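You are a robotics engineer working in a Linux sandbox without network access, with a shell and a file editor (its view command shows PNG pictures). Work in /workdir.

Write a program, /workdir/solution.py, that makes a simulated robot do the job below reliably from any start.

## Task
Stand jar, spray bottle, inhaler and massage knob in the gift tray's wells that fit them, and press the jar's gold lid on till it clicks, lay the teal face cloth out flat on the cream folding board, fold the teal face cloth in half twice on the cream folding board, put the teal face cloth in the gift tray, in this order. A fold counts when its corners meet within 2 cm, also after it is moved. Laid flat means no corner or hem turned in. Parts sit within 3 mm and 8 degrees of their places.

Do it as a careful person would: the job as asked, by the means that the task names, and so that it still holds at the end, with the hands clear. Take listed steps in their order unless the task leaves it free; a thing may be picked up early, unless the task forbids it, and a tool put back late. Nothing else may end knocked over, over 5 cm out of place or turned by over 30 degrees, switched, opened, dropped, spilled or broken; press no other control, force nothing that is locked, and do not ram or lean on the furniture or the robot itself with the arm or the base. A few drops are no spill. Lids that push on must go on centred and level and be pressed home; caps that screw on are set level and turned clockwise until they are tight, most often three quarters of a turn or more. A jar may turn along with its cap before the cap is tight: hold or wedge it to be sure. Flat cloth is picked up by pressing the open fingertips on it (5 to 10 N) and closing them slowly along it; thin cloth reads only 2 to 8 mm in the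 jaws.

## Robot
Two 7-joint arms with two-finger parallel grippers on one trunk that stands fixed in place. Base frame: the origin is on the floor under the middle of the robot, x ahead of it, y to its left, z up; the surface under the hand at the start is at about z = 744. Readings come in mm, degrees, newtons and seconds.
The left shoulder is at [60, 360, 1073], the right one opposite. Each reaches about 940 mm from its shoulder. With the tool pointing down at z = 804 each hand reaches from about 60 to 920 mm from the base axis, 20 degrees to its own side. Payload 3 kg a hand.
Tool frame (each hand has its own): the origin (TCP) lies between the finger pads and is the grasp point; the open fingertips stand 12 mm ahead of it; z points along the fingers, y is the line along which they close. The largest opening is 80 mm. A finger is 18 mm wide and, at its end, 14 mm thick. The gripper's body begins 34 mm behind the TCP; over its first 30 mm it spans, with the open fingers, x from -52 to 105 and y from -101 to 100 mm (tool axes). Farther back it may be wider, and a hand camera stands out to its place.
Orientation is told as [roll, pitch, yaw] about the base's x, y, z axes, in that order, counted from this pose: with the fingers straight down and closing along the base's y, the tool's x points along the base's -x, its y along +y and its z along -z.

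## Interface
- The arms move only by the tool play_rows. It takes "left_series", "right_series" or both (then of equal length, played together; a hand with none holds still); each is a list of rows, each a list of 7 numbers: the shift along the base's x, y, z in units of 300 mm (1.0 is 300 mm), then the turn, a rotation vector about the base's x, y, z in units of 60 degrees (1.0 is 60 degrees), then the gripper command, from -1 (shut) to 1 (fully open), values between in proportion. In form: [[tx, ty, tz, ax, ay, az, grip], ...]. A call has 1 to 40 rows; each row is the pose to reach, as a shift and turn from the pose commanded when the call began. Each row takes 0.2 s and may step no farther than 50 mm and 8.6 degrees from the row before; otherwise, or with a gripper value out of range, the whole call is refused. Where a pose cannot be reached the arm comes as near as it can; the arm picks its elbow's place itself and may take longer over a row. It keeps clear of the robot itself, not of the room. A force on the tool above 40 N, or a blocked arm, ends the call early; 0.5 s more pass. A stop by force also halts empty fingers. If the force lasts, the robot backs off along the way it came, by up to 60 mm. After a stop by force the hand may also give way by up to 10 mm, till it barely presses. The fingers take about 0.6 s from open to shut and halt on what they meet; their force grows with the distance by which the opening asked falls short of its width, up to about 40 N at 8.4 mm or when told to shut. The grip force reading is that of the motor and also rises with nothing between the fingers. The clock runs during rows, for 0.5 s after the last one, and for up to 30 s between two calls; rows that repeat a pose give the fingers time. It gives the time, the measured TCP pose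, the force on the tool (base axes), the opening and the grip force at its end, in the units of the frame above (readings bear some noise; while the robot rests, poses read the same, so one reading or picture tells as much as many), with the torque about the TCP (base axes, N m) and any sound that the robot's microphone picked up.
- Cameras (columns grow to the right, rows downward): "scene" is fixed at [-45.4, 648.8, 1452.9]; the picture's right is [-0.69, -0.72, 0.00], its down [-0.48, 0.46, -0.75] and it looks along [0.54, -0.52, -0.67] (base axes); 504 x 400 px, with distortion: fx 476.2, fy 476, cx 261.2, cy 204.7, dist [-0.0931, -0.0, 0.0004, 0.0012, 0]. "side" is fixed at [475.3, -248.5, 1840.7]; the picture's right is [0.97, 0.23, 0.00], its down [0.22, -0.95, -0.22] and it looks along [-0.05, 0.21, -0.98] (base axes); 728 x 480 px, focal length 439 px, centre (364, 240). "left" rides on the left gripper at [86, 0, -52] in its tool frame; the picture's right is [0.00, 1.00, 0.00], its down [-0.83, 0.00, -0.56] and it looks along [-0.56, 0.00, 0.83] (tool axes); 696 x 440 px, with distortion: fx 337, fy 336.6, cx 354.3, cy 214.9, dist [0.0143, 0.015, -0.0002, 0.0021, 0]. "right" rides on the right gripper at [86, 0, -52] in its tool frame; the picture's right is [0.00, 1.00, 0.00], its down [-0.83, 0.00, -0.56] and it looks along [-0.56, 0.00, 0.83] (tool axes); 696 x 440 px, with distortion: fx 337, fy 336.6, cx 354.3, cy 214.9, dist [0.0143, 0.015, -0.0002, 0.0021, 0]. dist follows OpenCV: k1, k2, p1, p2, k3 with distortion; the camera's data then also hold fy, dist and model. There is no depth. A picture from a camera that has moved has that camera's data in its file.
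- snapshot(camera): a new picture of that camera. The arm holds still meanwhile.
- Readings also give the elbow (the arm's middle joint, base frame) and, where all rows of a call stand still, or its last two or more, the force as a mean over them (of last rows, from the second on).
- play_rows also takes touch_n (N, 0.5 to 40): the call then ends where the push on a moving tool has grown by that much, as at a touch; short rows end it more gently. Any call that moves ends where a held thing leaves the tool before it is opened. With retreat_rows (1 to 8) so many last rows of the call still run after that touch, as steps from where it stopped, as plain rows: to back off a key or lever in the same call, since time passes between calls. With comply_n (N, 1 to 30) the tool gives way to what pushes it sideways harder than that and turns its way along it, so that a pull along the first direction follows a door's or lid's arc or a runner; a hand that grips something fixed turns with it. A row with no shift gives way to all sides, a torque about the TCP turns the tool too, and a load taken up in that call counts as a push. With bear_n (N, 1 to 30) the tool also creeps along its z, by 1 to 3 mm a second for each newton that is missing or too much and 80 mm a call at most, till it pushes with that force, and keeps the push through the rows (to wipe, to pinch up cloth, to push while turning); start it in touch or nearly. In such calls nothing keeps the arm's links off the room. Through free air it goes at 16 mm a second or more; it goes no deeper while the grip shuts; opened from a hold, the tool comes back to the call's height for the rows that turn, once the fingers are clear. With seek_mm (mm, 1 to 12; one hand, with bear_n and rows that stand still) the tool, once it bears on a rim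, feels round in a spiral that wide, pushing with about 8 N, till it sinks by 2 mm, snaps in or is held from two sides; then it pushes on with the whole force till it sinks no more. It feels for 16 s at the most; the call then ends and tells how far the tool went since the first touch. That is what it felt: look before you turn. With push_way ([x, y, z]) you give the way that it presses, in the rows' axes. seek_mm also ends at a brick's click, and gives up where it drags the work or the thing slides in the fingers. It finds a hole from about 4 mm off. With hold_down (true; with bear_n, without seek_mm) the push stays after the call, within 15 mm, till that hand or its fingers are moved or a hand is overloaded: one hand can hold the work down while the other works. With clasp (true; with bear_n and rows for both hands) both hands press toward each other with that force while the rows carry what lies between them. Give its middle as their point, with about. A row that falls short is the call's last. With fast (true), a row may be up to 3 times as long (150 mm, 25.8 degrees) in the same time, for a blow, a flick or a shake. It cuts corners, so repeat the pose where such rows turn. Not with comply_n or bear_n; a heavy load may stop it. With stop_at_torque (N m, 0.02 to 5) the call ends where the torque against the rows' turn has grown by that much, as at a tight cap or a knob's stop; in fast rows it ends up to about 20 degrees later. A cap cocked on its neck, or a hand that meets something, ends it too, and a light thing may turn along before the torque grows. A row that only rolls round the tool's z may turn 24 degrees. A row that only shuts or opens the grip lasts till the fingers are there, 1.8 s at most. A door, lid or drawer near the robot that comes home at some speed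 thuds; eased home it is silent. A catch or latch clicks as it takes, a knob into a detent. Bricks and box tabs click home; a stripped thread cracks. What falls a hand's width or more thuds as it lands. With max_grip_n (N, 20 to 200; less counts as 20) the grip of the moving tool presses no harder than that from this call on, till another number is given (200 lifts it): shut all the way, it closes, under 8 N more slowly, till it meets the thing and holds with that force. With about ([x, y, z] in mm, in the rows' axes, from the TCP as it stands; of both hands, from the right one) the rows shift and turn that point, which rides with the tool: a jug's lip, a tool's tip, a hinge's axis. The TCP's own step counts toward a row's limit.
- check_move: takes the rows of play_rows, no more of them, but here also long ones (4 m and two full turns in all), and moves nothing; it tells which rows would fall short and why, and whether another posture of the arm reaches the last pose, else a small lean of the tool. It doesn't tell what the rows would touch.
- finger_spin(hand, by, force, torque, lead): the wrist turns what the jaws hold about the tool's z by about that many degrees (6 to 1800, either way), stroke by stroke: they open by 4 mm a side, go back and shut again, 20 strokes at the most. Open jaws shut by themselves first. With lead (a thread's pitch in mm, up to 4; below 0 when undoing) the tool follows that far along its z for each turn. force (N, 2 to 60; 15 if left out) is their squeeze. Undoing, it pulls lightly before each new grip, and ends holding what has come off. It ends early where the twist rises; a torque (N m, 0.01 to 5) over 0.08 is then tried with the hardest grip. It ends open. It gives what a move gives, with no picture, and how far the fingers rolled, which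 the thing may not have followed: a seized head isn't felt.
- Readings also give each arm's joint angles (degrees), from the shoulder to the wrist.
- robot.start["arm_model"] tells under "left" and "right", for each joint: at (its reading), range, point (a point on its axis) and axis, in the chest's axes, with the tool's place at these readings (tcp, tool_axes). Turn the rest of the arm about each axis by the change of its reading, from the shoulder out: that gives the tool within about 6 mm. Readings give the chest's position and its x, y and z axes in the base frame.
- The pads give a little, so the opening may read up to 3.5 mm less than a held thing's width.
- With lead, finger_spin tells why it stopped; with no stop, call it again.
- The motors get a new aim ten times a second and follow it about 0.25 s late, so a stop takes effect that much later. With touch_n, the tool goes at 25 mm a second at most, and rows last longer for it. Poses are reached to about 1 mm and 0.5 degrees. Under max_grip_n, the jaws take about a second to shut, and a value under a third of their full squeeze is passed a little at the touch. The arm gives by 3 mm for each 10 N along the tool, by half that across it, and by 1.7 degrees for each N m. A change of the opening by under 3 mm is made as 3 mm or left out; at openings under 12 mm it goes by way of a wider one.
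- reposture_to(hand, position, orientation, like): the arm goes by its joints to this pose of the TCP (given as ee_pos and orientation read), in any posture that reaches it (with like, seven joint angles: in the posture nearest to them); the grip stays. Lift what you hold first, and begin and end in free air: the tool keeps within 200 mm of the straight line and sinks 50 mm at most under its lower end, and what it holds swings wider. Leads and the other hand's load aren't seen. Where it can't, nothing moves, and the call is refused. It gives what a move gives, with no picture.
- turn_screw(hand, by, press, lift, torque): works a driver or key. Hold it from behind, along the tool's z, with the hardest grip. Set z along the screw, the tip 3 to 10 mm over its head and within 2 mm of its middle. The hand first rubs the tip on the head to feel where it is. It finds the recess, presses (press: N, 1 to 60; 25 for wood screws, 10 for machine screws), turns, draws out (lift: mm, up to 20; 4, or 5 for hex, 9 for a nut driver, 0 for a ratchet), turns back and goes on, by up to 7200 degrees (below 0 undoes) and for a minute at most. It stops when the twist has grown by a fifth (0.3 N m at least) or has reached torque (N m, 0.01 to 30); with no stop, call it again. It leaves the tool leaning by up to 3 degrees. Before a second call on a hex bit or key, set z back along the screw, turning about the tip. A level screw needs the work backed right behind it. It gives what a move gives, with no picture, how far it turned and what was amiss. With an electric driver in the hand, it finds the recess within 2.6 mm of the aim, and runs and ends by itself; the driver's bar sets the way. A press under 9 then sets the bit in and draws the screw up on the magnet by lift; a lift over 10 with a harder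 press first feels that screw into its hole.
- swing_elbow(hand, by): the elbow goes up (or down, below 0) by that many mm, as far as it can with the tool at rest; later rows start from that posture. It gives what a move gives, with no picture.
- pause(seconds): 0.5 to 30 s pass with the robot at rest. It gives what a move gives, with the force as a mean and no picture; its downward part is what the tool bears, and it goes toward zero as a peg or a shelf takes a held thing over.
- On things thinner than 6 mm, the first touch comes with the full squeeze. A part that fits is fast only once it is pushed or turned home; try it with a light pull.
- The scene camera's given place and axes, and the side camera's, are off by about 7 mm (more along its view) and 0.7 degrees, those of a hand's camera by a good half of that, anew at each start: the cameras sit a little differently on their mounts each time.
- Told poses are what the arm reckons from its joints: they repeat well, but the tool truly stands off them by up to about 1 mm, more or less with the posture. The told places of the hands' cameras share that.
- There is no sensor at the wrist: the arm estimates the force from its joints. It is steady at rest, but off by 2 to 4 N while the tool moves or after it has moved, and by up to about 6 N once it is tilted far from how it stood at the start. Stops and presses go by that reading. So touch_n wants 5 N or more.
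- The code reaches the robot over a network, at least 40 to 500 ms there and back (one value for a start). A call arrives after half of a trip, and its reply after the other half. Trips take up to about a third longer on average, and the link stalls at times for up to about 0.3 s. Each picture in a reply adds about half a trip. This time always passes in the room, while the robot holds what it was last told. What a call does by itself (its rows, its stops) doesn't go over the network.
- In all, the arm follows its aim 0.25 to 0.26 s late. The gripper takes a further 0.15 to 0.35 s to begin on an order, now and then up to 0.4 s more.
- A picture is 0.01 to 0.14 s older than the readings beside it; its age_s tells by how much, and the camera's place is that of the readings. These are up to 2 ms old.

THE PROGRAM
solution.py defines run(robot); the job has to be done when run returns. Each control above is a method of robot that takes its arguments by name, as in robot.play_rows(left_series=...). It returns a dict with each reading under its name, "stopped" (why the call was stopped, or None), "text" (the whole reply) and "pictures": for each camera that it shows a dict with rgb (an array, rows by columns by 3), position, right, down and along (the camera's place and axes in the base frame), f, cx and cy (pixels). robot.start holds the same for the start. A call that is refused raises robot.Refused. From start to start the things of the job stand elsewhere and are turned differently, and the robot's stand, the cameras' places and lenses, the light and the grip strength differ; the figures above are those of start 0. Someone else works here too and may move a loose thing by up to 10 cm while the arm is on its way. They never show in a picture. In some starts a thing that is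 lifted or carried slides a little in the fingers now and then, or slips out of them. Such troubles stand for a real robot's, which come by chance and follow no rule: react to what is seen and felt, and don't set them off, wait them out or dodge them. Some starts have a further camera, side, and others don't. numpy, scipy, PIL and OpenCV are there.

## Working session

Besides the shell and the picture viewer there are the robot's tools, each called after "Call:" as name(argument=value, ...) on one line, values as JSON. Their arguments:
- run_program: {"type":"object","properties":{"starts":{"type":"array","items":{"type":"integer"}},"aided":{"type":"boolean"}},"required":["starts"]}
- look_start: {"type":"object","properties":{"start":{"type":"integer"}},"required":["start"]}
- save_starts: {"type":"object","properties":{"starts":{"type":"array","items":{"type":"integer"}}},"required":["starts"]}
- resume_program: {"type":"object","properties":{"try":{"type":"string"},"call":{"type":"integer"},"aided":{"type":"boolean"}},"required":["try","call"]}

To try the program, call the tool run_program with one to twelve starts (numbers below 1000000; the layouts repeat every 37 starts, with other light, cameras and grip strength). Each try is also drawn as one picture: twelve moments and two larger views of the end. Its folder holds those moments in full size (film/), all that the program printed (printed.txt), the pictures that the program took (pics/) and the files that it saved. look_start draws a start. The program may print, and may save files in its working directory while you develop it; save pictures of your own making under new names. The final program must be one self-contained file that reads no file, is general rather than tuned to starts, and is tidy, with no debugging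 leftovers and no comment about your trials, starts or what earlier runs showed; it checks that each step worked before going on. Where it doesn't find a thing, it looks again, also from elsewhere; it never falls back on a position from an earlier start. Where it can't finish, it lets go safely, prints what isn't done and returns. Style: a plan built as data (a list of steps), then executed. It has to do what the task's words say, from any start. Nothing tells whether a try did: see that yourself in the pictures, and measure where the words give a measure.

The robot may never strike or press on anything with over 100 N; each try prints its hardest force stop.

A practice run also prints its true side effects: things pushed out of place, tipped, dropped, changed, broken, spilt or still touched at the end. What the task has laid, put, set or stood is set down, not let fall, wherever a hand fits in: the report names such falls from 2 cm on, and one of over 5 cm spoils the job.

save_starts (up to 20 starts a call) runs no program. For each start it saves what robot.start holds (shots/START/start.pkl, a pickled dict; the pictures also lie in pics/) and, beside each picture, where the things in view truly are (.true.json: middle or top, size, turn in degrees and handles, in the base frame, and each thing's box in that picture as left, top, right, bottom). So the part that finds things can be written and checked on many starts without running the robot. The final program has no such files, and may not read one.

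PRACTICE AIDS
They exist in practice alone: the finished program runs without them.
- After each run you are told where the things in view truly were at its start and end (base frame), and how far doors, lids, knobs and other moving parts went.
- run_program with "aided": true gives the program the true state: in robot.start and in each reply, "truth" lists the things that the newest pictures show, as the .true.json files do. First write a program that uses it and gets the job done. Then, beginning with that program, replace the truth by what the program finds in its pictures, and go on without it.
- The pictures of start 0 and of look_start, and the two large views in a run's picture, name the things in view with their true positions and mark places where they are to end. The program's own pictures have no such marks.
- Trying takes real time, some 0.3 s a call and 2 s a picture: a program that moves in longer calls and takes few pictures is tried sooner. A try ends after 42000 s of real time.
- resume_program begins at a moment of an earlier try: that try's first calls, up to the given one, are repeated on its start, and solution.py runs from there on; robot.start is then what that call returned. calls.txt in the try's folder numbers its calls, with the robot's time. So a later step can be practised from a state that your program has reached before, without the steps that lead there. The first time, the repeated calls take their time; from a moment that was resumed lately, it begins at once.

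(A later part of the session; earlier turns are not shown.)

```bash
cd /workdir; cat src/30_things.py src/35_cloth.py
```

```text
# ---------------------------------------------------------------- the round things

def tilt(stance):
    return math.degrees(math.acos(np.clip(stance.R[2, 2], -1, 1)))


def stands(stance):
    return tilt(stance) < 7


class Thing:
    """A round thing: its profile (radius, height), the tint that gives it away, and where it is gripped."""

    def __init__(self, name, profile, tint, spread, tinted, grip_height, grip_width):
        self.name, self.tint, self.spread, self.tinted = name, tint, spread, tinted
        self.grip_height, self.grip_width = grip_height, grip_width
        self.profile = np.array(profile, float)
        self.radius, self.height = self.profile.max(0)
        line = np.vstack([[0, 0], self.profile, [0, self.height]])
        length = np.concatenate([[0], np.linalg.norm(np.diff(line, axis=0), axis=1).cumsum()])
        steps = np.arange(0, length[-1], 0.05)
        line = ndimage.gaussian_filter1d([np.interp(steps, length, c) for c in line.T], 12, mode="nearest")
        dr, dz = np.gradient(line, axis=1)
        slope = np.unwrap(np.arctan2(-dr, dz))
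        progress = steps / 1.5 + np.concatenate([[0], np.abs(np.diff(slope)).cumsum()]) / 0.12
        keep = np.unique(progress.astype(int), return_index=True)[1]
        self.surface = self.revolve(*line[:, keep])
        self.normals = self.revolve(np.cos(slope[keep]), np.sin(slope[keep]))

    @staticmethod
    def revolve(r, z, count=72):
        return np.dstack([r[:, None, None] * ring(count), np.repeat(z[:, None], count, 1)])

    def middle(self, stance):
        return stance.p + self.height / 2 * stance.R[:, 2]

    def bottom(self, stance):
        return self.hull(stance)[:, 2].min()

    def resting(self, R, xy, floor):
        """Its stance with these axes on that floor, with its middle over xy."""
        stance = Pose(at_height(xy, floor) - self.height / 2 * R[:, 2], R)
        return shifted(stance, (floor - self.bottom(stance)) * UP)

    def blocks(self, stance):
        """Columns that cover it."""
        radii = np.maximum.accumulate(self.profile[::-1, 0])[::-1]
        if stands(stance):
            return [Block(*stance.p[:2], 0, 0, 0, r, stance.p[2] + z) for r, z in zip(radii[:-1], self.profile[1:, 1])]
        heights = np.linspace(0.1, 0.9, 5) * self.height
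        return [Block(x, y, 0, 0, 0, r, z + r) for (x, y, z), r in
                zip(stance.p + heights[:, None] * stance.R[:, 2], np.interp(heights, *self.profile.T[::-1]) + 2)]

    def hull(self, stance):
        return self.revolve(*self.profile.T, 12).reshape(-1, 3) @ stance.R.T + stance.p

    def shadow(self, view, stance, mask):
        """Fill the pixels that the thing covers."""
        rings = self.revolve(*self.profile.T, 24) @ stance.R.T + stance.p
        pixels = np.round(view.project(rings) * 16).astype(np.int32)
        for a, b in zip(pixels, pixels[1:]):
            cv2.fillConvexPoly(mask, cv2.convexHull(np.vstack([a, b])), 1, shift=4)
        return mask

    def outline(self, view, stance, lowest=0.0):
        """The surface points on the thing's outline in this view, above a height, with their normals."""
        points, normals = self.surface @ stance.R.T + stance.p, self.normals @ stance.R.T
        facing = ((points - view.place) * normals).sum(-1) < 0
        rim = facing != np.roll(facing, 1, 1)
        rim[1:] |= facing[1:] != facing[:-1]
        rim &= points[..., 2] > lowest
        points, normals = points[rim], normals[rim]
        pixel = view.pixel_size(stance.p)
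        own = self.shadow(view, stance, np.zeros_like(view.hidden))
        free = view.sample((points + normals * 2.5 * pixel)[None], own)[0][0] == 0
        return points[free], normals[free]

    def marks(self, view, stance):
        """Points of its tinted part that face the camera."""
        low, high = self.tinted
        points, normals = self.surface[:, ::4] @ stance.R.T + stance.p, self.normals[:, ::4] @ stance.R.T
        rays = view.place - points
        facing = (rays * normals).sum(-1) > 0.3 * np.linalg.norm(rays, axis=-1)
        heights = self.surface[:, ::4, 2]
        return points[facing & (heights >= low) & (heights <= high)]


JAR = Thing("jar", [(20.8, 0), (22, 1.5), (22, 28), (20.5, 30), (18.7, 30.5), (18.7, 38)],
            (0.02, -0.42), (0.06, 0.07), (37.9, 38), 43.0, 37.4)
BOTTLE = Thing("spray bottle", [(13, 0), (15, 2.5), (15, 33), (13.5, 38), (10, 42), (10, 55.5), (7.5, 56.5),
                                (7.5, 76), (6, 78)], (-0.75, -0.78), (0.2, 0.2), (44, 78), 52.0, 20.0)
INHALER = Thing("inhaler", [(7.6, 0), (8.4, 1), (8.4, 52), (7.4, 59), (4.3, 65.5)],
                (0.99, 0.0), (0.3, 0.2), (1, 15), 51.0, 16.8)
KNOB = Thing("massage knob", [(11.3, 0), (12, 1.5), (12, 19), (9.9, 25), (9.4, 33.5), (15.3, 39.3), (18.3, 42.3),
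                              (18.6, 46), (17.2, 50), (14.4, 54), (8.8, 57), (3, 58)],
             (0.18, -0.24), (0.06, 0.07), (2, 58), 49.0, 37.0)
LID = Thing("gold lid", [(21.7, 0), (22, 0.5), (22, 14), (20, 16)], (0.16, -0.76), (0.1, 0.16), (6, 16), 19.0, 44.0)
THINGS = (JAR, BOTTLE, INHALER, KNOB, LID)


def colour_edges(view, points, normals, reach):
    """How far along each normal the colour changes most sharply, and how sharp that is."""
    offsets = np.linspace(-reach, reach, 41)
    values, seen = view.sample(points[:, None] + normals[:, None] * offsets[:, None])
    step = offsets[1] - offsets[0]
    pixel = view.pixel_size(points.mean(0))
    change = ndimage.gaussian_filter1d(values * np.float32([2, 2, 1]), max(1.0, 0.5 * pixel / step), axis=1,
                                       order=1, mode="nearest")
    sharp = np.linalg.norm(change, axis=-1) * pixel / step * seen.all(1)[:, None]
    sharp = np.minimum(sharp, 0.15) + 0.1 * sharp
    best = (sharp * np.exp(-0.3 * (offsets / reach) ** 2)).argmax(1)
    return offsets[best], np.where((best > 1) & (best < len(offsets) - 2), sharp.max(1), 0)


SLIDING = np.eye(6)[:2]
SWIVELLING = np.vstack([SLIDING, [0, 0, 0, 0, 0, 0.03]])
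TUMBLING = np.diag([1, 1, 1, 0.03, 0.03, 0.03])


def fit_outline(views, thing, stance, ways=SLIDING, reaches=(6.0, 3.0, 2.0), lowest=0.0):
    """Move a stance along `ways` (rows of shift and turn vector) till the outline lies on the pictures' edges."""
    for reach in reaches:
        outlines = [(view, *thing.outline(view, stance, lowest)) for view in views]
        found = [(points, normals, *colour_edges(view, points, normals, reach))
                 for view, points, normals in outlines if len(points) > 20]
        if not found:
            break
        points, normals, offsets, sharp = map(np.concatenate, zip(*found))
        middle = thing.middle(stance)
        effect = np.hstack([normals, np.cross(points - middle, normals)]) @ ways.T
        amount = np.zeros(len(ways))
        for tolerance in (reach, reach / 2, reach / 4, reach / 5):
            weight = np.minimum(sharp / 0.06, 1) / (1 + ((offsets - effect @ amount) / tolerance) ** 2) ** 2
            amount = np.linalg.solve((effect.T * weight) @ effect + 0.5 * np.eye(len(ways)), (effect.T * weight) @ offsets)
        move = amount @ ways
        swing = Rotation.from_rotvec(move[3:]).as_matrix()
        stance = Pose(middle + move[:3] + swing @ (stance.p - middle), swing @ stance.R)
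    return stance


def grain_along(view, points, normals):
    """The grain that a picture has where it shows this outline."""
    u, v = (view.project(points + 0.5 * normals) - view.project(points)).T
    return np.column_stack([u * u - v * v, 2 * u * v]) / (u * u + v * v + 1e-9)[:, None]


def edge_match(view, thing, stance, lowest=0.0):
    """How much of the thing's outline lies along edges of the picture."""
    points, normals = thing.outline(view, stance, lowest)
    if len(points) < 20:
        return 0.0
    nearby = points[:, None] + normals[:, None] * view.pixel_size(stance.p) * [[-1], [0], [1]]
    grain, seen = view.sample(nearby, view.grain)
    hits = (grain * grain_along(view, points, normals)[:, None]).sum(-1).max(1) > 0.4
    return float(hits[seen.all(1)].sum() / max(seen.all(1).sum(), 0.3 * len(points)))


class Pattern:
    """The edges that a picture shows on and round a thing, kept in the thing's own frame."""

    def __init__(self, view, thing, stance):
        slopes = view.slopes
        own = cv2.dilate(thing.shadow(view, stance, np.zeros_like(view.hidden)), disc(3))
        cells = np.argwhere((own > 0) & (view.hidden == 0) & (np.linalg.norm(slopes, axis=-1) > 0.5))
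        cells = cells[::max(len(cells) // 1500, 1)]
        surface, normals = thing.surface @ stance.R.T + stance.p, thing.normals @ stance.R.T
        surface = surface[((view.place - surface) * normals).sum(-1) > 0]
        nearest = surface[cKDTree(view.project(surface)).query(cells[:, ::-1], k=4)[1]]
        depths = ((nearest - view.place) @ view.axes[:, 2]).min(1)
        self.points = (view.place + view.rays(cells[:, ::-1]) * depths[:, None] - stance.p) @ stance.R
        self.slopes = slopes[tuple(cells.T)]

    def drop(self, view, stance):
        """How far the thing lies below this stance, along its own axis."""
        drops = np.arange(-3, 22, 0.5)
        slopes, seen = view.sample(self.points @ stance.R.T + stance.p - drops[:, None, None] * stance.R[:, 2], view.slopes)
        return drops[((slopes * self.slopes).sum(-1) ** 2 * seen).sum(1).argmax()]


def tint_match(view, thing, stance):
    """How much of the thing's tinted part shows its tint."""
    points = thing.marks(view, stance)
    if not len(points):
        return 0.0
    values, seen = view.sample(points[None])
    return float((likeness(values, thing.tint, thing.spread)[seen] > 0.3).sum() / max(seen.sum(), 0.4 * len(points)))


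def tinted_pixels(view, thing):
    mask = (likeness(view.colour, thing.tint, thing.spread) > 0.3) & (view.hidden == 0)
    return cv2.morphologyEx(mask.astype(np.uint8), cv2.MORPH_OPEN, np.ones((2, 2), np.uint8))


def confirm(view, thing, stance, ways=SLIDING):
    """How well the picture shows the thing near this stance, and the fitted stance; or 0 and None."""
    stance = fit_outline([view], thing, stance, ways)
    edges, tinted = edge_match(view, thing, stance), tint_match(view, thing, stance)
    return (edges * tinted, stance) if edges > 0.72 and tinted > 0.35 else (0, None)


def find_standing(view, thing, floor_at):
    """Where the thing stands upright in this view, or None. `floor_at` gives the height of a place, or None."""
    _, _, stats, middles = cv2.connectedComponentsWithStats(tinted_pixels(view, thing))
    found = [(0, None)]
    for area, middle in sorted(zip(stats[1:, cv2.CC_STAT_AREA], middles[1:]), key=first)[-25:]:
        xy = view.on_plane(middle, TABLE_Z + np.mean(thing.tinted))[0]
        floor = floor_at(xy)
        marks = [] if floor is None or area < 15 else thing.marks(view, upright([*xy, floor]))
        if len(marks) < 5:
            continue
        hull = cv2.convexHull(view.project(marks).astype(np.float32))
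        if 0.25 < area / max(cv2.contourArea(hull), 1.0) < 3.0:
            height = marks[:, 2].mean()
            xy = xy + view.on_plane(middle, height)[0] - view.on_plane(hull.mean(0), height)[0]
            found.append(confirm(view, thing, upright([*xy, floor])))
    return max(found, key=first)[1]


ATTITUDES = [turn(UP, yaw) @ turn((0, 1, 0), angle)
             for angle, step in ((0, 360), (45, 30), (90, 15), (135, 60), (180, 360)) for yaw in range(0, 360, step)]


def guess_stances(view, thing, floor_at, tile=60.0, margin=200):
    """The likeliest stances of a thing that may have fallen any way, by sliding its outlines over the picture."""
    tinted = tinted_pixels(view, thing)
    if not tinted.any():
        return []
    places = view.on_plane(np.argwhere(tinted)[:, ::-1], TABLE_Z + 20)
    tiles, counts = np.unique(np.round(places / tile) * tile, axis=0, return_counts=True)
    maps = np.dstack([cv2.GaussianBlur(view.grain * (view.hidden == 0)[..., None], (0, 0), 1.5), cv2.dilate(tinted, disc(2))])
    maps = np.pad(maps, ((margin, margin), (margin, margin), (0, 0)))
    found = []
    for xy, R in itertools.product(tiles[counts > 12], ATTITUDES):
        floor = next(filter(None, map(floor_at, xy + tile / 2 * np.vstack([(0, 0), ring(4)]))), None)
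        if floor is None:
            continue
        stance = thing.resting(R, xy - (np.mean(thing.tinted) - thing.height / 2) * R[:2, 2], floor)
        (points, normals), marks = thing.outline(view, stance), thing.marks(view, stance)
        if len(points) < 20 or len(marks) < 5:
            continue
        points, normals, marks = (a[::max(len(a) // count, 1)] for a, count in ((points, 60), (normals, 60), (marks, 15)))
        reach = min(round(0.6 * tile / view.pixel_size(stance.p)), 60)
        steps = np.arange(-reach, reach + 1, 2)
        shifts = np.stack(np.meshgrid(steps, steps), -1).reshape(-1, 1, 2)

        def under(spots):
            u, v = (np.round(view.project(spots)).astype(int) + shifts + margin).T
            return maps[v.clip(0, maps.shape[0] - 1), u.clip(0, maps.shape[1] - 1)]

        scores = np.einsum("psk,pk->s", under(points)[..., :2], grain_along(view, points, normals)) / len(points)
        scores *= np.minimum(under(marks)[..., 2].mean(0) / 0.6, 1)
        middle = thing.middle(stance)
        place = view.on_plane(view.project(middle) + shifts[scores.argmax()], middle[2])[0]
        found.append((scores.max(), shifted(stance, at_height(place - middle[:2], 0))))
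    fitted = [fit_outline([view], thing, stance, TUMBLING[[0, 1, 3, 4, 5]], (5.0, 4.0, 3.0, 2.0))
              for score, stance in sorted(found, key=first)[-12:] if score > 0.15]
    rated = [(edge_match(view, thing, s), s) for s in fitted if tint_match(view, thing, s) > 0.3]
    return [stance for edges, stance in sorted(rated, key=first)[::-1] if edges > 0.6]


def triangulate(views, thing, stance):
    """How well two pictures show the thing near a stance that was guessed in the first, and the fitted stance."""
    ray = thing.middle(stance) - views[0].place
    stance = max((shifted(stance, ray / ray[2] * rise) for rise in range(-18, 55, 3)),
                 key=lambda s: edge_match(views[1], thing, s) * min(tint_match(views[1], thing, s) + 0.2, 0.6))
    stance = fit_outline(views, thing, stance, TUMBLING, (6.0, 5.0, 4.0, 3.0, 2.0, 2.0))
    edges = [edge_match(view, thing, stance) for view in views]
    tinted = np.mean([tint_match(view, thing, stance) for view in views])
    return (sum(edges) + tinted if min(edges) > 0.6 and sum(edges) > 1.4 and tinted > 0.3 else 0), stance


# ---------------------------------------------------------------- the cloth

CLOTH_SIDE = 296.0
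CLOTH_Z = 748.0
STRIPE = (18.0, 30.0)       # from the striped hem
TEAL = (-0.96, 0.08), (0.36, 0.22)
CORNER_INSET = 14.0         # a pinch lies this far along the hem from its corner

Pinch = namedtuple("Pinch", "edge inward")      # a point of the outline, and the direction into the cloth


class Corner(namedtuple("Corner", "tip hems")):
    """A free corner, with the directions of its striped hem and of its plain one."""

    def pinch(self, hem):
        return Pinch(self.tip + CORNER_INSET * self.hems[hem], self.hems[1 - hem])


def corner_parts(hems, step):
    """The patches round a corner with these hems, as weights: two of teal, one of the stripe, two beside the cloth."""
    half = round(48 / step)
    offsets = np.stack(np.meshgrid(*[np.arange(-half, half + 1) * step] * 2, indexing="ij"), -1)
    along, inward = np.moveaxis(offsets @ hems.T, -1, 0)
    near = (along > 3) & (along < 24)
    parts = (near & (inward > 3) & (inward < STRIPE[0] - 3), near & (inward > STRIPE[1] + 3) & (inward < STRIPE[1] + 9),
             near & (inward > STRIPE[0] + 3) & (inward < STRIPE[1] - 3),
             (along > -8) & (along < -2.5) & (inward > -6) & (inward < 32),
             (inward > -8) & (inward < -2.5) & (along > -6) & (along < 24))
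    return [np.float32(part / part.sum()) for part in parts]


class Cloth:
    """The cloth as a picture shows it from above."""

    def __init__(self, plan, teal, shape):
        self.plan, self.teal, self.shape = plan, teal, shape
        contour = max(cv2.findContours(shape.astype(np.uint8), cv2.RETR_EXTERNAL, cv2.CHAIN_APPROX_NONE)[0], key=len)
        self.outline = ndimage.gaussian_filter1d(plan.place(contour[:, 0, ::-1]), 1.5, axis=0, mode="wrap")
        self.area = shape.sum() * plan.step ** 2
        self.middle = plan.grid[shape].mean(0)
        self.whole = not (ndimage.binary_dilation(shape, iterations=4) & ~plan.seen).any()

    def corners(self):
        """The corners that lie free, known by their right angle and the end of a stripe."""
        rows, columns = (slice(max(c.min() - 35, 0), c.max() + 35) for c in np.nonzero(self.shape))
        shapes = [np.array([direction(a), side * across(direction(a))]) for a in range(0, 360, 6) for side in (-1, 1)]
        beside = self.plan.seen & ~self.shape
        maps = [np.float32(m[rows, columns]) for m in (self.teal, self.teal, self.shape & ~self.teal, beside, beside)]
        scores = np.array([np.prod([cv2.filter2D(m, -1, part, borderType=cv2.BORDER_CONSTANT)
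                                    for m, part in zip(maps, corner_parts(hems, self.plan.step))], 0) for hems in shapes])
        found = []
        for _ in range(6):
            best, row, column = np.unravel_index(scores.argmax(), scores.shape)
            if scores[best, row, column] < 0.85:
                break
            top, left = max(row - 12, 0), max(column - 12, 0)
            window = scores[:, top:row + 13, left:column + 13]
            alike, down, right = np.nonzero(window > scores[best, row, column] - 0.04)
            tip = self.plan.place([rows.start + top + down.mean(), columns.start + left + right.mean()])
            found.append(Corner(tip, np.array([unit(hem) for hem in np.mean([shapes[k] for k in alike], 0)])))
            window[:] = 0
        return found

    def covers(self, points):
        return self.plan.read(self.shape.astype(np.float32), points) > 0.5

    def pinch_near(self, xy):
        """The pinch at the point of the outline that is nearest to xy."""
        edge = self.outline[np.linalg.norm(self.outline - xy, axis=1).argmin()]
        around = edge + 25 * ring(36)
        return Pinch(edge, unit((around[self.covers(around)] - edge).sum(0)))

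    def bulges(self):
        """Pinches where the outline juts out, the sharpest first."""
        filled = self.covers(self.outline[:, None] + 30 * ring(36)).mean(1) - np.linalg.norm(self.outline - self.middle, axis=1) / 1500
        peaks = np.nonzero(filled == ndimage.minimum_filter1d(filled, 45, mode="wrap"))[0]
        return [self.pinch_near(self.outline[k]) for k in sorted(peaks, key=lambda k: filled[k])]

    def ends(self):
        """Pinches at the two points of the outline that lie farthest apart."""
        points = self.outline[::3]
        lengths = np.linalg.norm(points[:, None] - points, axis=-1)
        return [self.pinch_near(points[k]) for k in np.unravel_index(lengths.argmax(), lengths.shape)]

    def hem_run(self, corner, hem):
        """How far one of a corner's hems runs on in the open, about straight."""
        for length in range(30, 140, 5):
            point = corner.tip + length * corner.hems[hem]
            pinch = self.pinch_near(point)
            if dist(pinch.edge, point) > 3 + 0.1 * length or pinch.inward @ corner.hems[1 - hem] < 0.85:
                break
        return length

    def box(self, ahead):
        """The corners of the smallest rectangle round the cloth: near right, far right, far left, near left."""
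        points = cv2.boxPoints(cv2.minAreaRect(self.outline.astype(np.float32))).astype(float)
        along = max((unit(b - a) for a, b in zip(points, np.roll(points, 1, 0))), key=lambda side: side @ ahead)
        return np.array([max(points, key=lambda p: p @ (x * along + y * across(along))) for x, y in ((-1, -1), (1, -1), (1, 1), (-1, 1))])

    def square(self):
        """The tips of the four corners, ordered as those of the box, if the cloth lies flat; else None."""
        if len(self.corners) != 4:
            return None
        tips = np.array([min((corner.tip for corner in self.corners), key=lambda tip: dist(tip, p)) for p in self.box((1, 0))])
        sides = np.linalg.norm(tips - np.roll(tips, 1, 0), axis=1)
        diagonals = np.linalg.norm(tips[:2] - tips[2:], axis=1) / math.sqrt(2)
        inside = tips + 12 * np.array([unit(tips.mean(0) - tip) for tip in tips])
        filled = self.covers(np.linspace(inside, np.roll(inside, 1, 0), 40)).all()
        return tips if filled and min(*sides, *diagonals) > CLOTH_SIDE - 16 else None

    def blocks(self):
        """Columns as high as the cloth may be heaped."""
        depth = ndimage.distance_transform_edt(self.shape)[::20, ::20] * self.plan.step
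        highest = 80 if self.area < 0.4 * CLOTH_SIDE ** 2 else 40
        return [Block(*xy, 0, 0, 0, 20, TABLE_Z + min(25 + 1.3 * d, highest), True)
                for xy, d in zip(self.plan.grid[::20, ::20][depth > 6], depth[depth > 6])]


def sight_cloth(view, low, high, z=CLOTH_Z):
    """The largest patch of the cloth that the view shows between these bounds, or None."""
    plan = Plan(view, low, high, z, 1.5)
    teal = ndimage.binary_opening((likeness(plan.colour, *TEAL) > 0.3) & plan.seen, iterations=1)
    labels, count = ndimage.label(ndimage.binary_fill_holes(cv2.morphologyEx(teal.astype(np.uint8), cv2.MORPH_CLOSE, disc(8))))
    areas = np.bincount(labels.ravel(), minlength=2)[1:] * plan.step ** 2
    return Cloth(plan, teal, labels == areas.argmax() + 1) if areas.max() > 2500 else None
```

```bash
cd /workdir; cat src/40_arms.py src/50_room.py
```

```text
# ---------------------------------------------------------------- the arms

FELL_SHORT = "the arm fell short"


def box_points(x, y, z, step=12.0):
    """Points on the surface of a box."""
    grid = np.stack(np.meshgrid(*[np.linspace(a, b, math.ceil((b - a) / step) + 1) for a, b in (x, y, z)], indexing="ij"), -1)
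    inner = np.zeros(grid.shape[:3], bool)
    inner[1:-1, 1:-1, 1:-1] = True
    return grid[~inner]


HAND_BODY = np.vstack([box_points((-20, 20), (-101, 101), (-74, -34), 14), box_points((-52, -28), (-16, 16), (-90, -43)),
                       box_points((68, 108), (-16, 16), (-76, -36), 14), box_points((20, 68), (-6, 6), (-80, -62)),
                       box_points((-22, 22), (-101, 101), (-100, -99), 25),
                       *(at_height(52 * ring(12), z) for z in (-110, -150, -200))])


@functools.lru_cache(maxsize=32)
def hand_points(opening):
    """Points on the hand, in its tool frame."""
    finger = np.array([[x, opening / 2 + share * thickness, z] for x in (-9.5, 0, 9.5) for share in (0, 0.5, 1)
                       for z, thickness in ((FINGERTIP, 14), (4, 14), (-6, 16), (-16, 20), (-26, 25))])
    return np.vstack([finger, finger * (1, -1, 1), HAND_BODY])


def bearing(hand, xy):
    return heading(np.asarray(xy)[:2] - SHOULDER[hand][:2])


def stretch(hand, pose):
    """How far the wrist lies from the shoulder."""
    arm = pose.p - WRIST_BACK * pose.R[:, 2] - SHOULDER[hand]
    along = arm @ pose.R[:, 2]
    return math.hypot(along, np.linalg.norm(arm - along * pose.R[:, 2]) - WRIST_OFFSET)


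def wrist_bend(hand, pose):
    """How far the tool points below the line of the forearm, with the elbow up, and how far aside."""
    ahead = direction(bearing(hand, pose.p))
    lean = math.atan2(pose.R[:2, 2] @ ahead, -pose.R[2, 2])
    out = dist(pose.p[:2], SHOULDER[hand][:2]) - WRIST_BACK * math.sin(lean) - WRIST_OFFSET * math.cos(lean)
    up = pose.p[2] - SHOULDER[hand][2] - WRIST_BACK * pose.R[2, 2] - WRIST_OFFSET * math.sin(lean)
    length = math.hypot(out, up)
    corner = math.acos(np.clip((FOREARM ** 2 + length ** 2 - UPPER_ARM ** 2) / (2 * FOREARM * length), -1, 1))
    return math.degrees(math.atan2(up, out) - corner - lean) + 78, math.degrees(math.asin(pose.R[:2, 2] @ across(ahead)))


def reach_left(hand, pose):
    """How well the arm reaches this pose: above 0 it does."""
    length, (bend, aside) = stretch(hand, pose), wrist_bend(hand, pose)
    twist = (angles_of(pose.R)[0] - bearing(hand, pose.p)) * SIDE[hand]
    return min(710 - length, length - 200, 115 - twist, twist + 190, 2 * (bend + max(28, abs(aside) - 12)), 2 * (170 - bend))


def hands_apart(poses, opening):
    """The gap between the two hands at these poses."""
    left, right = (poses[hand].p + hand_points(opening) @ poses[hand].R.T for hand in HANDS)
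    return cKDTree(left).query(right)[0].min()


class Arms:
    """Moves and pictures of the robot, in absolute poses. Openings are in mm."""

    def __init__(self, robot):
        self.robot, self.reading = robot, robot.start
        self.opening = {hand: 80.0 for hand in HANDS}
        self.cameras = {}
        self.sounds = []

    def pose(self, hand):
        roll, pitch, yaw = self.reading[hand + "_orientation"]
        return Pose(np.array(self.reading[hand + "_ee_pos"], float), tool(yaw, pitch, roll))

    def width(self, hand):
        return self.reading[hand + "_width"]

    def dropped(self, hand):
        return self.width(hand) < 2 or "left the tool" in (self.reading.get("stopped") or "")

    def twisted(self, hand):
        """Whether the shoulder or the wrist has turned over, so that its joints soon come to their ends."""
        joints = self.reading[hand + "_joint angles"]
        return abs(joints[0] + SIDE[hand] * bearing(hand, self.pose(hand).p)) > 100 or (joints[5] < 0 and abs(joints[4]) > 100)

    def reposture(self, hand, point, yaw):
        """Go to the point by the joints, ending with the elbow up and the fingers down."""
        out = bearing(hand, point)
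        with contextlib.suppress(self.robot.Refused):
            self.reading = self.robot.reposture_to(hand=hand, position=point.tolist(), orientation=[0, 0, yaw],
                                                   like=[-SIDE[hand] * out, 10, 0, 115, 0, 55, SIDE[hand] * (yaw - out)])

    def look(self, hand):
        view = View(self.robot.snapshot(camera=hand)["pictures"][hand], self.pose(hand), self.width(hand))
        return self.cameras[hand].adopt(view) if hand in self.cameras else view

    def rows(self, hand, track):
        start = self.pose(hand)
        return [[*((pose.p - start.p) / 300).tolist(),
                 *(Rotation.from_matrix(pose.R @ start.R.T).as_rotvec(degrees=True) / 60).tolist(),
                 float(np.clip(opening / 40 - 1, -1, 1))] for pose, opening in track]

    def play(self, tracks, **options):
        """Play, for each hand, a list of (pose, opening). Returns why it was stopped, or None."""
        count = max(map(len, tracks.values()))
        tracks = {hand: track + track[-1:] * (count - len(track)) for hand, track in tracks.items()}
        done = 0
        while done < count:
            end = min(done + 40, count)
            for hand, track in tracks.items():
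                end = next((i for i in range(done + 1, end) if turn_between(self.pose(hand), track[i][0]) > 160), end)
            self.reading = self.robot.play_rows(
                **{hand + "_series": self.rows(hand, track[done:end]) for hand, track in tracks.items()}, **options)
            self.opening.update({hand: track[end - 1][1] for hand, track in tracks.items()})
            self.sounds.append(self.reading.get("heard"))
            if self.reading["stopped"]:
                return self.reading["stopped"]
            for hand, track in tracks.items():
                here, aim, ahead = self.pose(hand), track[end - 1][0], track[min(end, count - 1)][0]
                short = any(key.startswith(hand + " hand out of reach") for key in self.reading)
                if short and (dist(here.p, aim.p) > 3 or turn_between(here, aim) > 2):
                    return FELL_SHORT
                if end < count and (dist(here.p, ahead.p) > 49 or turn_between(here, ahead) > 8.5):
                    return FELL_SHORT
            done = end
        return None

    def move(self, paths, opening=None, step=42.0, ease=True, **options):
        """Move each hand through its list of poses, all hands in step. Returns why it was stopped, or None."""
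        paths = {hand: [self.pose(hand), *path] for hand, path in paths.items()}
        count = max(map(len, paths.values()))
        paths = {hand: path + path[-1:] * (count - len(path)) for hand, path in paths.items()}
        lengths = np.max([[max(dist(a.p, b.p) / step, turn_between(a, b) / 7.0, 1e-4) for a, b in zip(path, path[1:])]
                          for path in paths.values()], 0)
        marks = np.concatenate([[0], lengths.cumsum()])
        halts = [0] + [i for i in range(1, count - 1) if ease and any(
            unit(path[i].p - path[i - 1].p) @ unit(path[i + 1].p - path[i].p) < 0.5 for path in paths.values())] + [count - 1]
        times = []
        for a, b in zip(marks[halts], marks[halts[1:]]):
            paces = np.array([0.5, *[1.0] * max(math.ceil(b - a - 0.9), 0), 0.4]) if ease and b - a > 0.5 \
                else np.ones(math.ceil(b - a))
            times += list(a + (b - a) * paces.cumsum() / paces.sum())
        places = np.interp(times, marks, np.arange(count))
        legs = np.minimum(places.astype(int), count - 2)
        return self.play({hand: [(between(path[i], path[i + 1], place - i), self.opening[hand] if opening is None else opening)
                                 for i, place in zip(legs, places)] for hand, path in paths.items()}, **options)

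    def go(self, hand, *path, **options):
        return self.move({hand: path}, **options)

    def grip(self, hand, opening):
        self.play({hand: [(self.pose(hand), opening)]})

    def press(self, hand, force, rows, **options):
        """Bear straight down with this force."""
        return self.play({hand: [(self.pose(hand), self.opening[hand])] * rows}, bear_n=force, push_way=[0, 0, -1], **options)


# ---------------------------------------------------------------- what is where, and how to keep clear of it

Block = namedtuple("Block", "x y half_x half_y yaw rounding top soft", defaults=(False,))
Grasp = namedtuple("Grasp", "cost hand lean yaw")

LEANS = (0, 10, 18, 25, 32, 40)
FALLEN_LEANS = (-58, -50, -35, -18, 0, 12, 22, 30, 38)
YAWS = range(-170, 171, 10)
GRIP_SLACK = 16.0       # the jaws open this much wider than what they are to take
CLOTH_BITE = 40.0       # their usual opening for a pinch of cloth


def gaps(points, blocks):
    """For each point and block: the distance beside it, and the height above it."""
    x, y, half_x, half_y, yaw, rounding, top, _ = np.array(blocks, np.float32).T
    points = points.astype(np.float32)
    dx, dy = points[:, :1] - x, points[:, 1:2] - y
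    c, s = np.cos(np.radians(yaw)), np.sin(np.radians(yaw))
    u, v = np.abs(dx * c + dy * s) - half_x, np.abs(dy * c - dx * s) - half_y
    return np.hypot(np.maximum(u, 0), np.maximum(v, 0)) + np.minimum(np.maximum(u, v), 0) - rounding, points[:, 2:] - top


def tip_depth(lean):
    """How far the fingertips of a leaning hand reach below its TCP."""
    return FINGERTIP * math.cos(math.radians(lean)) + 9 * abs(math.sin(math.radians(lean)))


def lean_for(held):
    """The lean of the hand at which a held thing is upright."""
    return math.degrees(math.atan2(-held.R[0, 2], -held.R[2, 2]))


def holding_pose(held, yaw, base):
    """The hand that holds a thing upright with its foot at `base`."""
    R = tool(yaw, -lean_for(held))
    return Pose(base - R @ held.p, R)


def on_its_side(thing, held):
    """What counts as a held thing's foot and upright axes when it is to be laid down."""
    R = tool(0, -wrap(lean_for(held) - 90, 180))
    stance = absolute(Pose(np.zeros(3), R), held)
    return relative(Pose(np.zeros(3), R), upright(at_height(thing.middle(stance), thing.bottom(stance))))


class Room:
    """The places of the board, the tray, the things and the cloth, as last seen."""

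    def __init__(self, board):
        self.board = board
        self.low, self.high = board + TABLE_LOW, board + TABLE_HIGH
        self.wall = board[0] + WALL_X
        self.tray = None
        self.stances = {}
        self.cloth = []
        self.failures = []

    def floor_at(self, xy):
        """The height of the surface there, or None off the table."""
        xy = np.asarray(xy)[:2]
        if (xy < self.low - 12).any() or (xy > self.high + 12).any():
            return None
        if self.tray and self.tray.covers(xy):
            return INSERT_Z if self.tray.local(xy)[1] > INSERT_FROM else TRAY_FLOOR_Z
        return BOARD_Z if (np.abs(xy - self.board) < BOARD_HALF).all() else TABLE_Z

    def stands_level(self, thing, stance):
        return stands(stance) and len({self.floor_at(stance.p[:2] + offset) for offset in thing.profile[1, 0] * ring(8)}) == 1

    def blocks(self, without=()):
        found = [Block(*(self.low + self.high) / 2, *(self.high - self.low) / 2, 0, 0, TABLE_Z),
                 Block(*self.board, BOARD_HALF, BOARD_HALF, 0, 0, BOARD_Z)]
        for low, high, top in KEEP_OUT:
            found.append(Block(*(self.board + np.add(low, high) / 2), *np.subtract(high, low) / 2, 0, 0, top))
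        if self.tray:
            (x, y), wall = TRAY_HALF, TRAY_WALL / 2
            parts = [((0, 0), (x, y), TRAY_FLOOR_Z), ((0, (y + INSERT_FROM) / 2), (x, (y - INSERT_FROM) / 2), INSERT_Z)]
            for side in (-1, 1):
                parts += [((side * (x - wall), 0), (wall, y), RIM_Z), ((0, side * (y - wall)), (x, wall), RIM_Z)]
            found += [Block(*self.tray.point(middle), *half, self.tray.yaw, 0, top) for middle, half, top in parts]
        for thing, stance in self.stances.items():
            if thing not in without:
                found += thing.blocks(stance)
        return found + self.cloth

    def crowding(self, hand, pose, opening, blocks):
        """What speaks against this pose of the hand; infinite where it is out of reach or touches something."""
        reach = reach_left(hand, pose)
        if reach < 0:
            return math.inf
        points = pose.p + hand_points(opening) @ pose.R.T
        wall = self.wall - points[:, 0].max()
        beside, above = gaps(points[points[:, 2] < pose.p[2] + 130], blocks)
        clear = np.maximum(beside, above).min(0)
        soft = np.array([block.soft for block in blocks])
        if wall < 5 or (clear[~soft] < 2.5).any():
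            return math.inf
        return float((np.maximum(12 - clear[~soft], 0) ** 2).sum() + 4 * max(5 - clear[soft].min(initial=5), 0)
                     + max(15 - wall, 0) ** 2 + 0.2 * max(20 - reach, 0) ** 2)

    def near(self, point, without=()):
        return [block for block in self.blocks(without) if gaps(point[None], [block])[0] < 220]

    def grasp_pose(self, thing, stance, lean, yaw):
        """The hand around a thing, near its upper end."""
        if tilt(stance) < 20:
            height = thing.grip_height - FINGERTIP + tip_depth(lean)
            return Pose(stance.p + height * stance.R[:, 2], tool(yaw, -lean))
        height = min(thing.grip_height, thing.height + 2)
        point = stance.p + (height if tilt(stance) < 120 else thing.height - height) * stance.R[:, 2]
        if tilt(stance) < 160:
            yaw += wrap(heading(stance.R[:, 2]) - yaw, 180)
        lowest = max(self.floor_at(point + 22 * at_height(direction(yaw + side), 0)) or TABLE_Z for side in (-90, 90))
        return Pose(at_height(point, max(point[2], lowest + 3 + tip_depth(lean))), tool(yaw, -lean))

    def grasps(self, hand, thing, stance, without=()):
        """The best way to hold the thing for each slant that it may have between the fingers."""
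        blocks, best = self.near(stance.p, (thing, *without)), {}
        yaws = [wrap(heading(stance.R[:, 2]) + side) for side in (0, 180)] if 20 <= tilt(stance) < 160 else YAWS
        for lean, yaw in itertools.product(LEANS if tilt(stance) < 20 else FALLEN_LEANS, yaws):
            pose = self.grasp_pose(thing, stance, lean, yaw)
            slant = round(lean_for(relative(pose, stance)))
            if abs(slant) > 105 and tilt(stance) < 120:
                continue
            cost = self.crowding(hand, pose, thing.grip_width + GRIP_SLACK, blocks)
            cost += 0.5 * abs(lean) + 0.05 * abs(yaw - bearing(hand, stance.p))
            cost += sum(80 for place, other in self.failures if other.hand == hand and dist(place, stance.p) < 10
                        and abs(other.lean - lean) < 5 and abs(other.yaw - yaw) < 25)
            if cost < (best[slant].cost if slant in best else math.inf):
                best[slant] = Grasp(cost, hand, lean, yaw)
        return list(best.values())

    def putting(self, hand, thing, held, base, without=()):
        """The best way to stand a held thing at `base`; its cost is infinite if there is none."""
        blocks = self.near(base, without)
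        if not -80 < lean_for(held) < 50:
            return Grasp(math.inf, hand, 0, 0)
        return min(Grasp(self.crowding(hand, holding_pose(held, yaw, base), thing.grip_width + GRIP_SLACK, blocks)
                         + 0.05 * abs(yaw - bearing(hand, base)), hand, lean_for(held), yaw) for yaw in YAWS)

    def transfers(self, thing, stance, goal, without=(), laying=False):
        """The ways for one hand to stand, or lay, the thing at `goal`: (cost, taking, putting), the best first."""
        found = []
        for hand in HANDS:
            for take in self.grasps(hand, thing, stance):
                held = relative(self.grasp_pose(thing, stance, take.lean, take.yaw), stance)
                put = self.putting(hand, thing, on_its_side(thing, held) if laying else held, goal, (thing, *without))
                if put.cost < math.inf:
                    found.append((take.cost + put.cost + 0.5 * abs(put.lean), take, put))
        return sorted(found)

    def reaching(self, hand, point, yaw):
        """The hand at this point, leaning, swung round and raised no more than it has to be: (cost, pose)."""
        axis = at_height(across(direction(bearing(hand, point))), 0)
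        blocks = [block for block in self.blocks() if not block.soft]
        for rise, swing in itertools.product((0, 14), (0, 20, -20)):
            poses = [(lean, Pose(point + rise * UP, turn(axis, -lean) @ tool(yaw + swing))) for lean in (0, 8, 16, 22, 27, 35, -12, -25)]
            cost, pose = min(((self.crowding(hand, pose, CLOTH_BITE, blocks) + abs(lean), pose) for lean, pose in poses), key=first)
            if cost < math.inf:
                break
        return cost + abs(swing) + 2 * rise, pose

    def pinching(self, hand, pinch, bite):
        """The ways to set the open fingertips on the cloth, one on each side of its edge: (cost, yaw, pose)."""
        middle = pinch.edge + bite.depth * pinch.inward
        floor = self.floor_at(middle) or TABLE_Z
        blocks, found = self.near(at_height(middle, floor)), []
        for side, lean in itertools.product((90, -90), (0, 12, -12, 22, -22, 32, -32)):
            yaw = wrap(heading(pinch.inward) + side)
            R = turn(at_height(across(pinch.inward), 0), -bite.roll) @ tool(yaw, -lean)
            pose = Pose(at_height(middle, floor + tip_depth(lean) + 2 + (bite.opening / 2 + 7) * math.sin(math.radians(bite.roll))), R)
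            found.append((self.crowding(hand, shifted(pose, 10 * UP), bite.opening, blocks) + 2 * abs(lean), yaw, pose))
        return sorted((option for option in found if option[0] < math.inf), key=first)

    def free_spots(self, thing):
        """Places on the board with room for a hand, those that both hands reach best first."""
        spots = [at_height(self.board + offset, BOARD_Z) for offset in itertools.product((-130, -40, 50), (-120, 0, 120))]
        spots = [s for s in spots if all(dist(s[:2], stance.p[:2]) > 80 for t, stance in self.stances.items() if t is not thing)]
        return sorted(spots, key=lambda s: max(dist(s, SHOULDER[hand]) for hand in HANDS))

    def path(self, hand, start, goal, opening, load=None, without=(), margin=14.0):
        """Poses from `start` to `goal`: up, across as low as things allow, and down. `load` is points in the tool frame."""
        count = max(math.ceil(dist(start.p[:2], goal.p[:2]) / 15), math.ceil(turn_between(start, goal) / 5), 1)
        shape = hand_points(opening) if load is None else np.vstack([hand_points(opening), load])
        blocks, poses = self.blocks(without), []
        for k in range(count + 1):
            pose = between(start, goal, k / count)
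            if 0 < k < count:
                pose = shifted(pose, -max(stretch(hand, pose) - 703, 0) * at_height(direction(bearing(hand, pose.p)), 0))
                pose = shifted(pose, (-max((pose.p + shape @ pose.R.T)[:, 0].max() - self.wall + 10, 0), 0, 0))
            beside, above = gaps(pose.p + shape @ pose.R.T, blocks)
            poses.append(shifted(pose, max(margin - above[beside < margin + 4].min(initial=margin), 0) * UP))
        heights = ndimage.maximum_filter1d([pose.p[2] for pose in poses], 5)
        steps = np.arange(count + 1)
        heights = (heights - 12.0 * np.abs(steps[:, None] - steps)).max(1)
        poses = [Pose(at_height(pose.p, z), pose.R) for pose, z in zip(poses, heights)]
        path = [start]
        for pose in poses + [goal]:
            if dist(pose.p, path[-1].p) > 0.5 or turn_between(pose, path[-1]) > 0.2:
                path.append(pose)
        return path[1:] or [goal]

    def viewpoint(self, hand, target, height, yaw=0.0, aslant=0.0):
        """A pose from which the hand's camera, that high above it, sees the target well, from straight above or aslant."""
        options = []
        for pitch, aside, swing in itertools.product((22, 12, 2, -8, -18), (0, 8, 16), (0, 0.5, 1)):
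            toward, slant = yaw + swing * (bearing(hand, target) - yaw), CAMERA_TILT - pitch - 7 + aside
            R = tool(toward, pitch)
            camera = at_height(target[:2] - height * math.tan(math.radians(slant)) * direction(toward), target[2] + height)
            pose = Pose(camera - R @ CAMERA_SPOT, R)
            if reach_left(hand, pose) > 5 and (pose.p + hand_points(80) @ R.T)[:, 0].max() < self.wall - 20:
                options.append((abs(slant - aslant) + 2 * aside + 0.2 * abs(toward - yaw), pose))
        return min(options, key=first, default=(0, None))[1]
```

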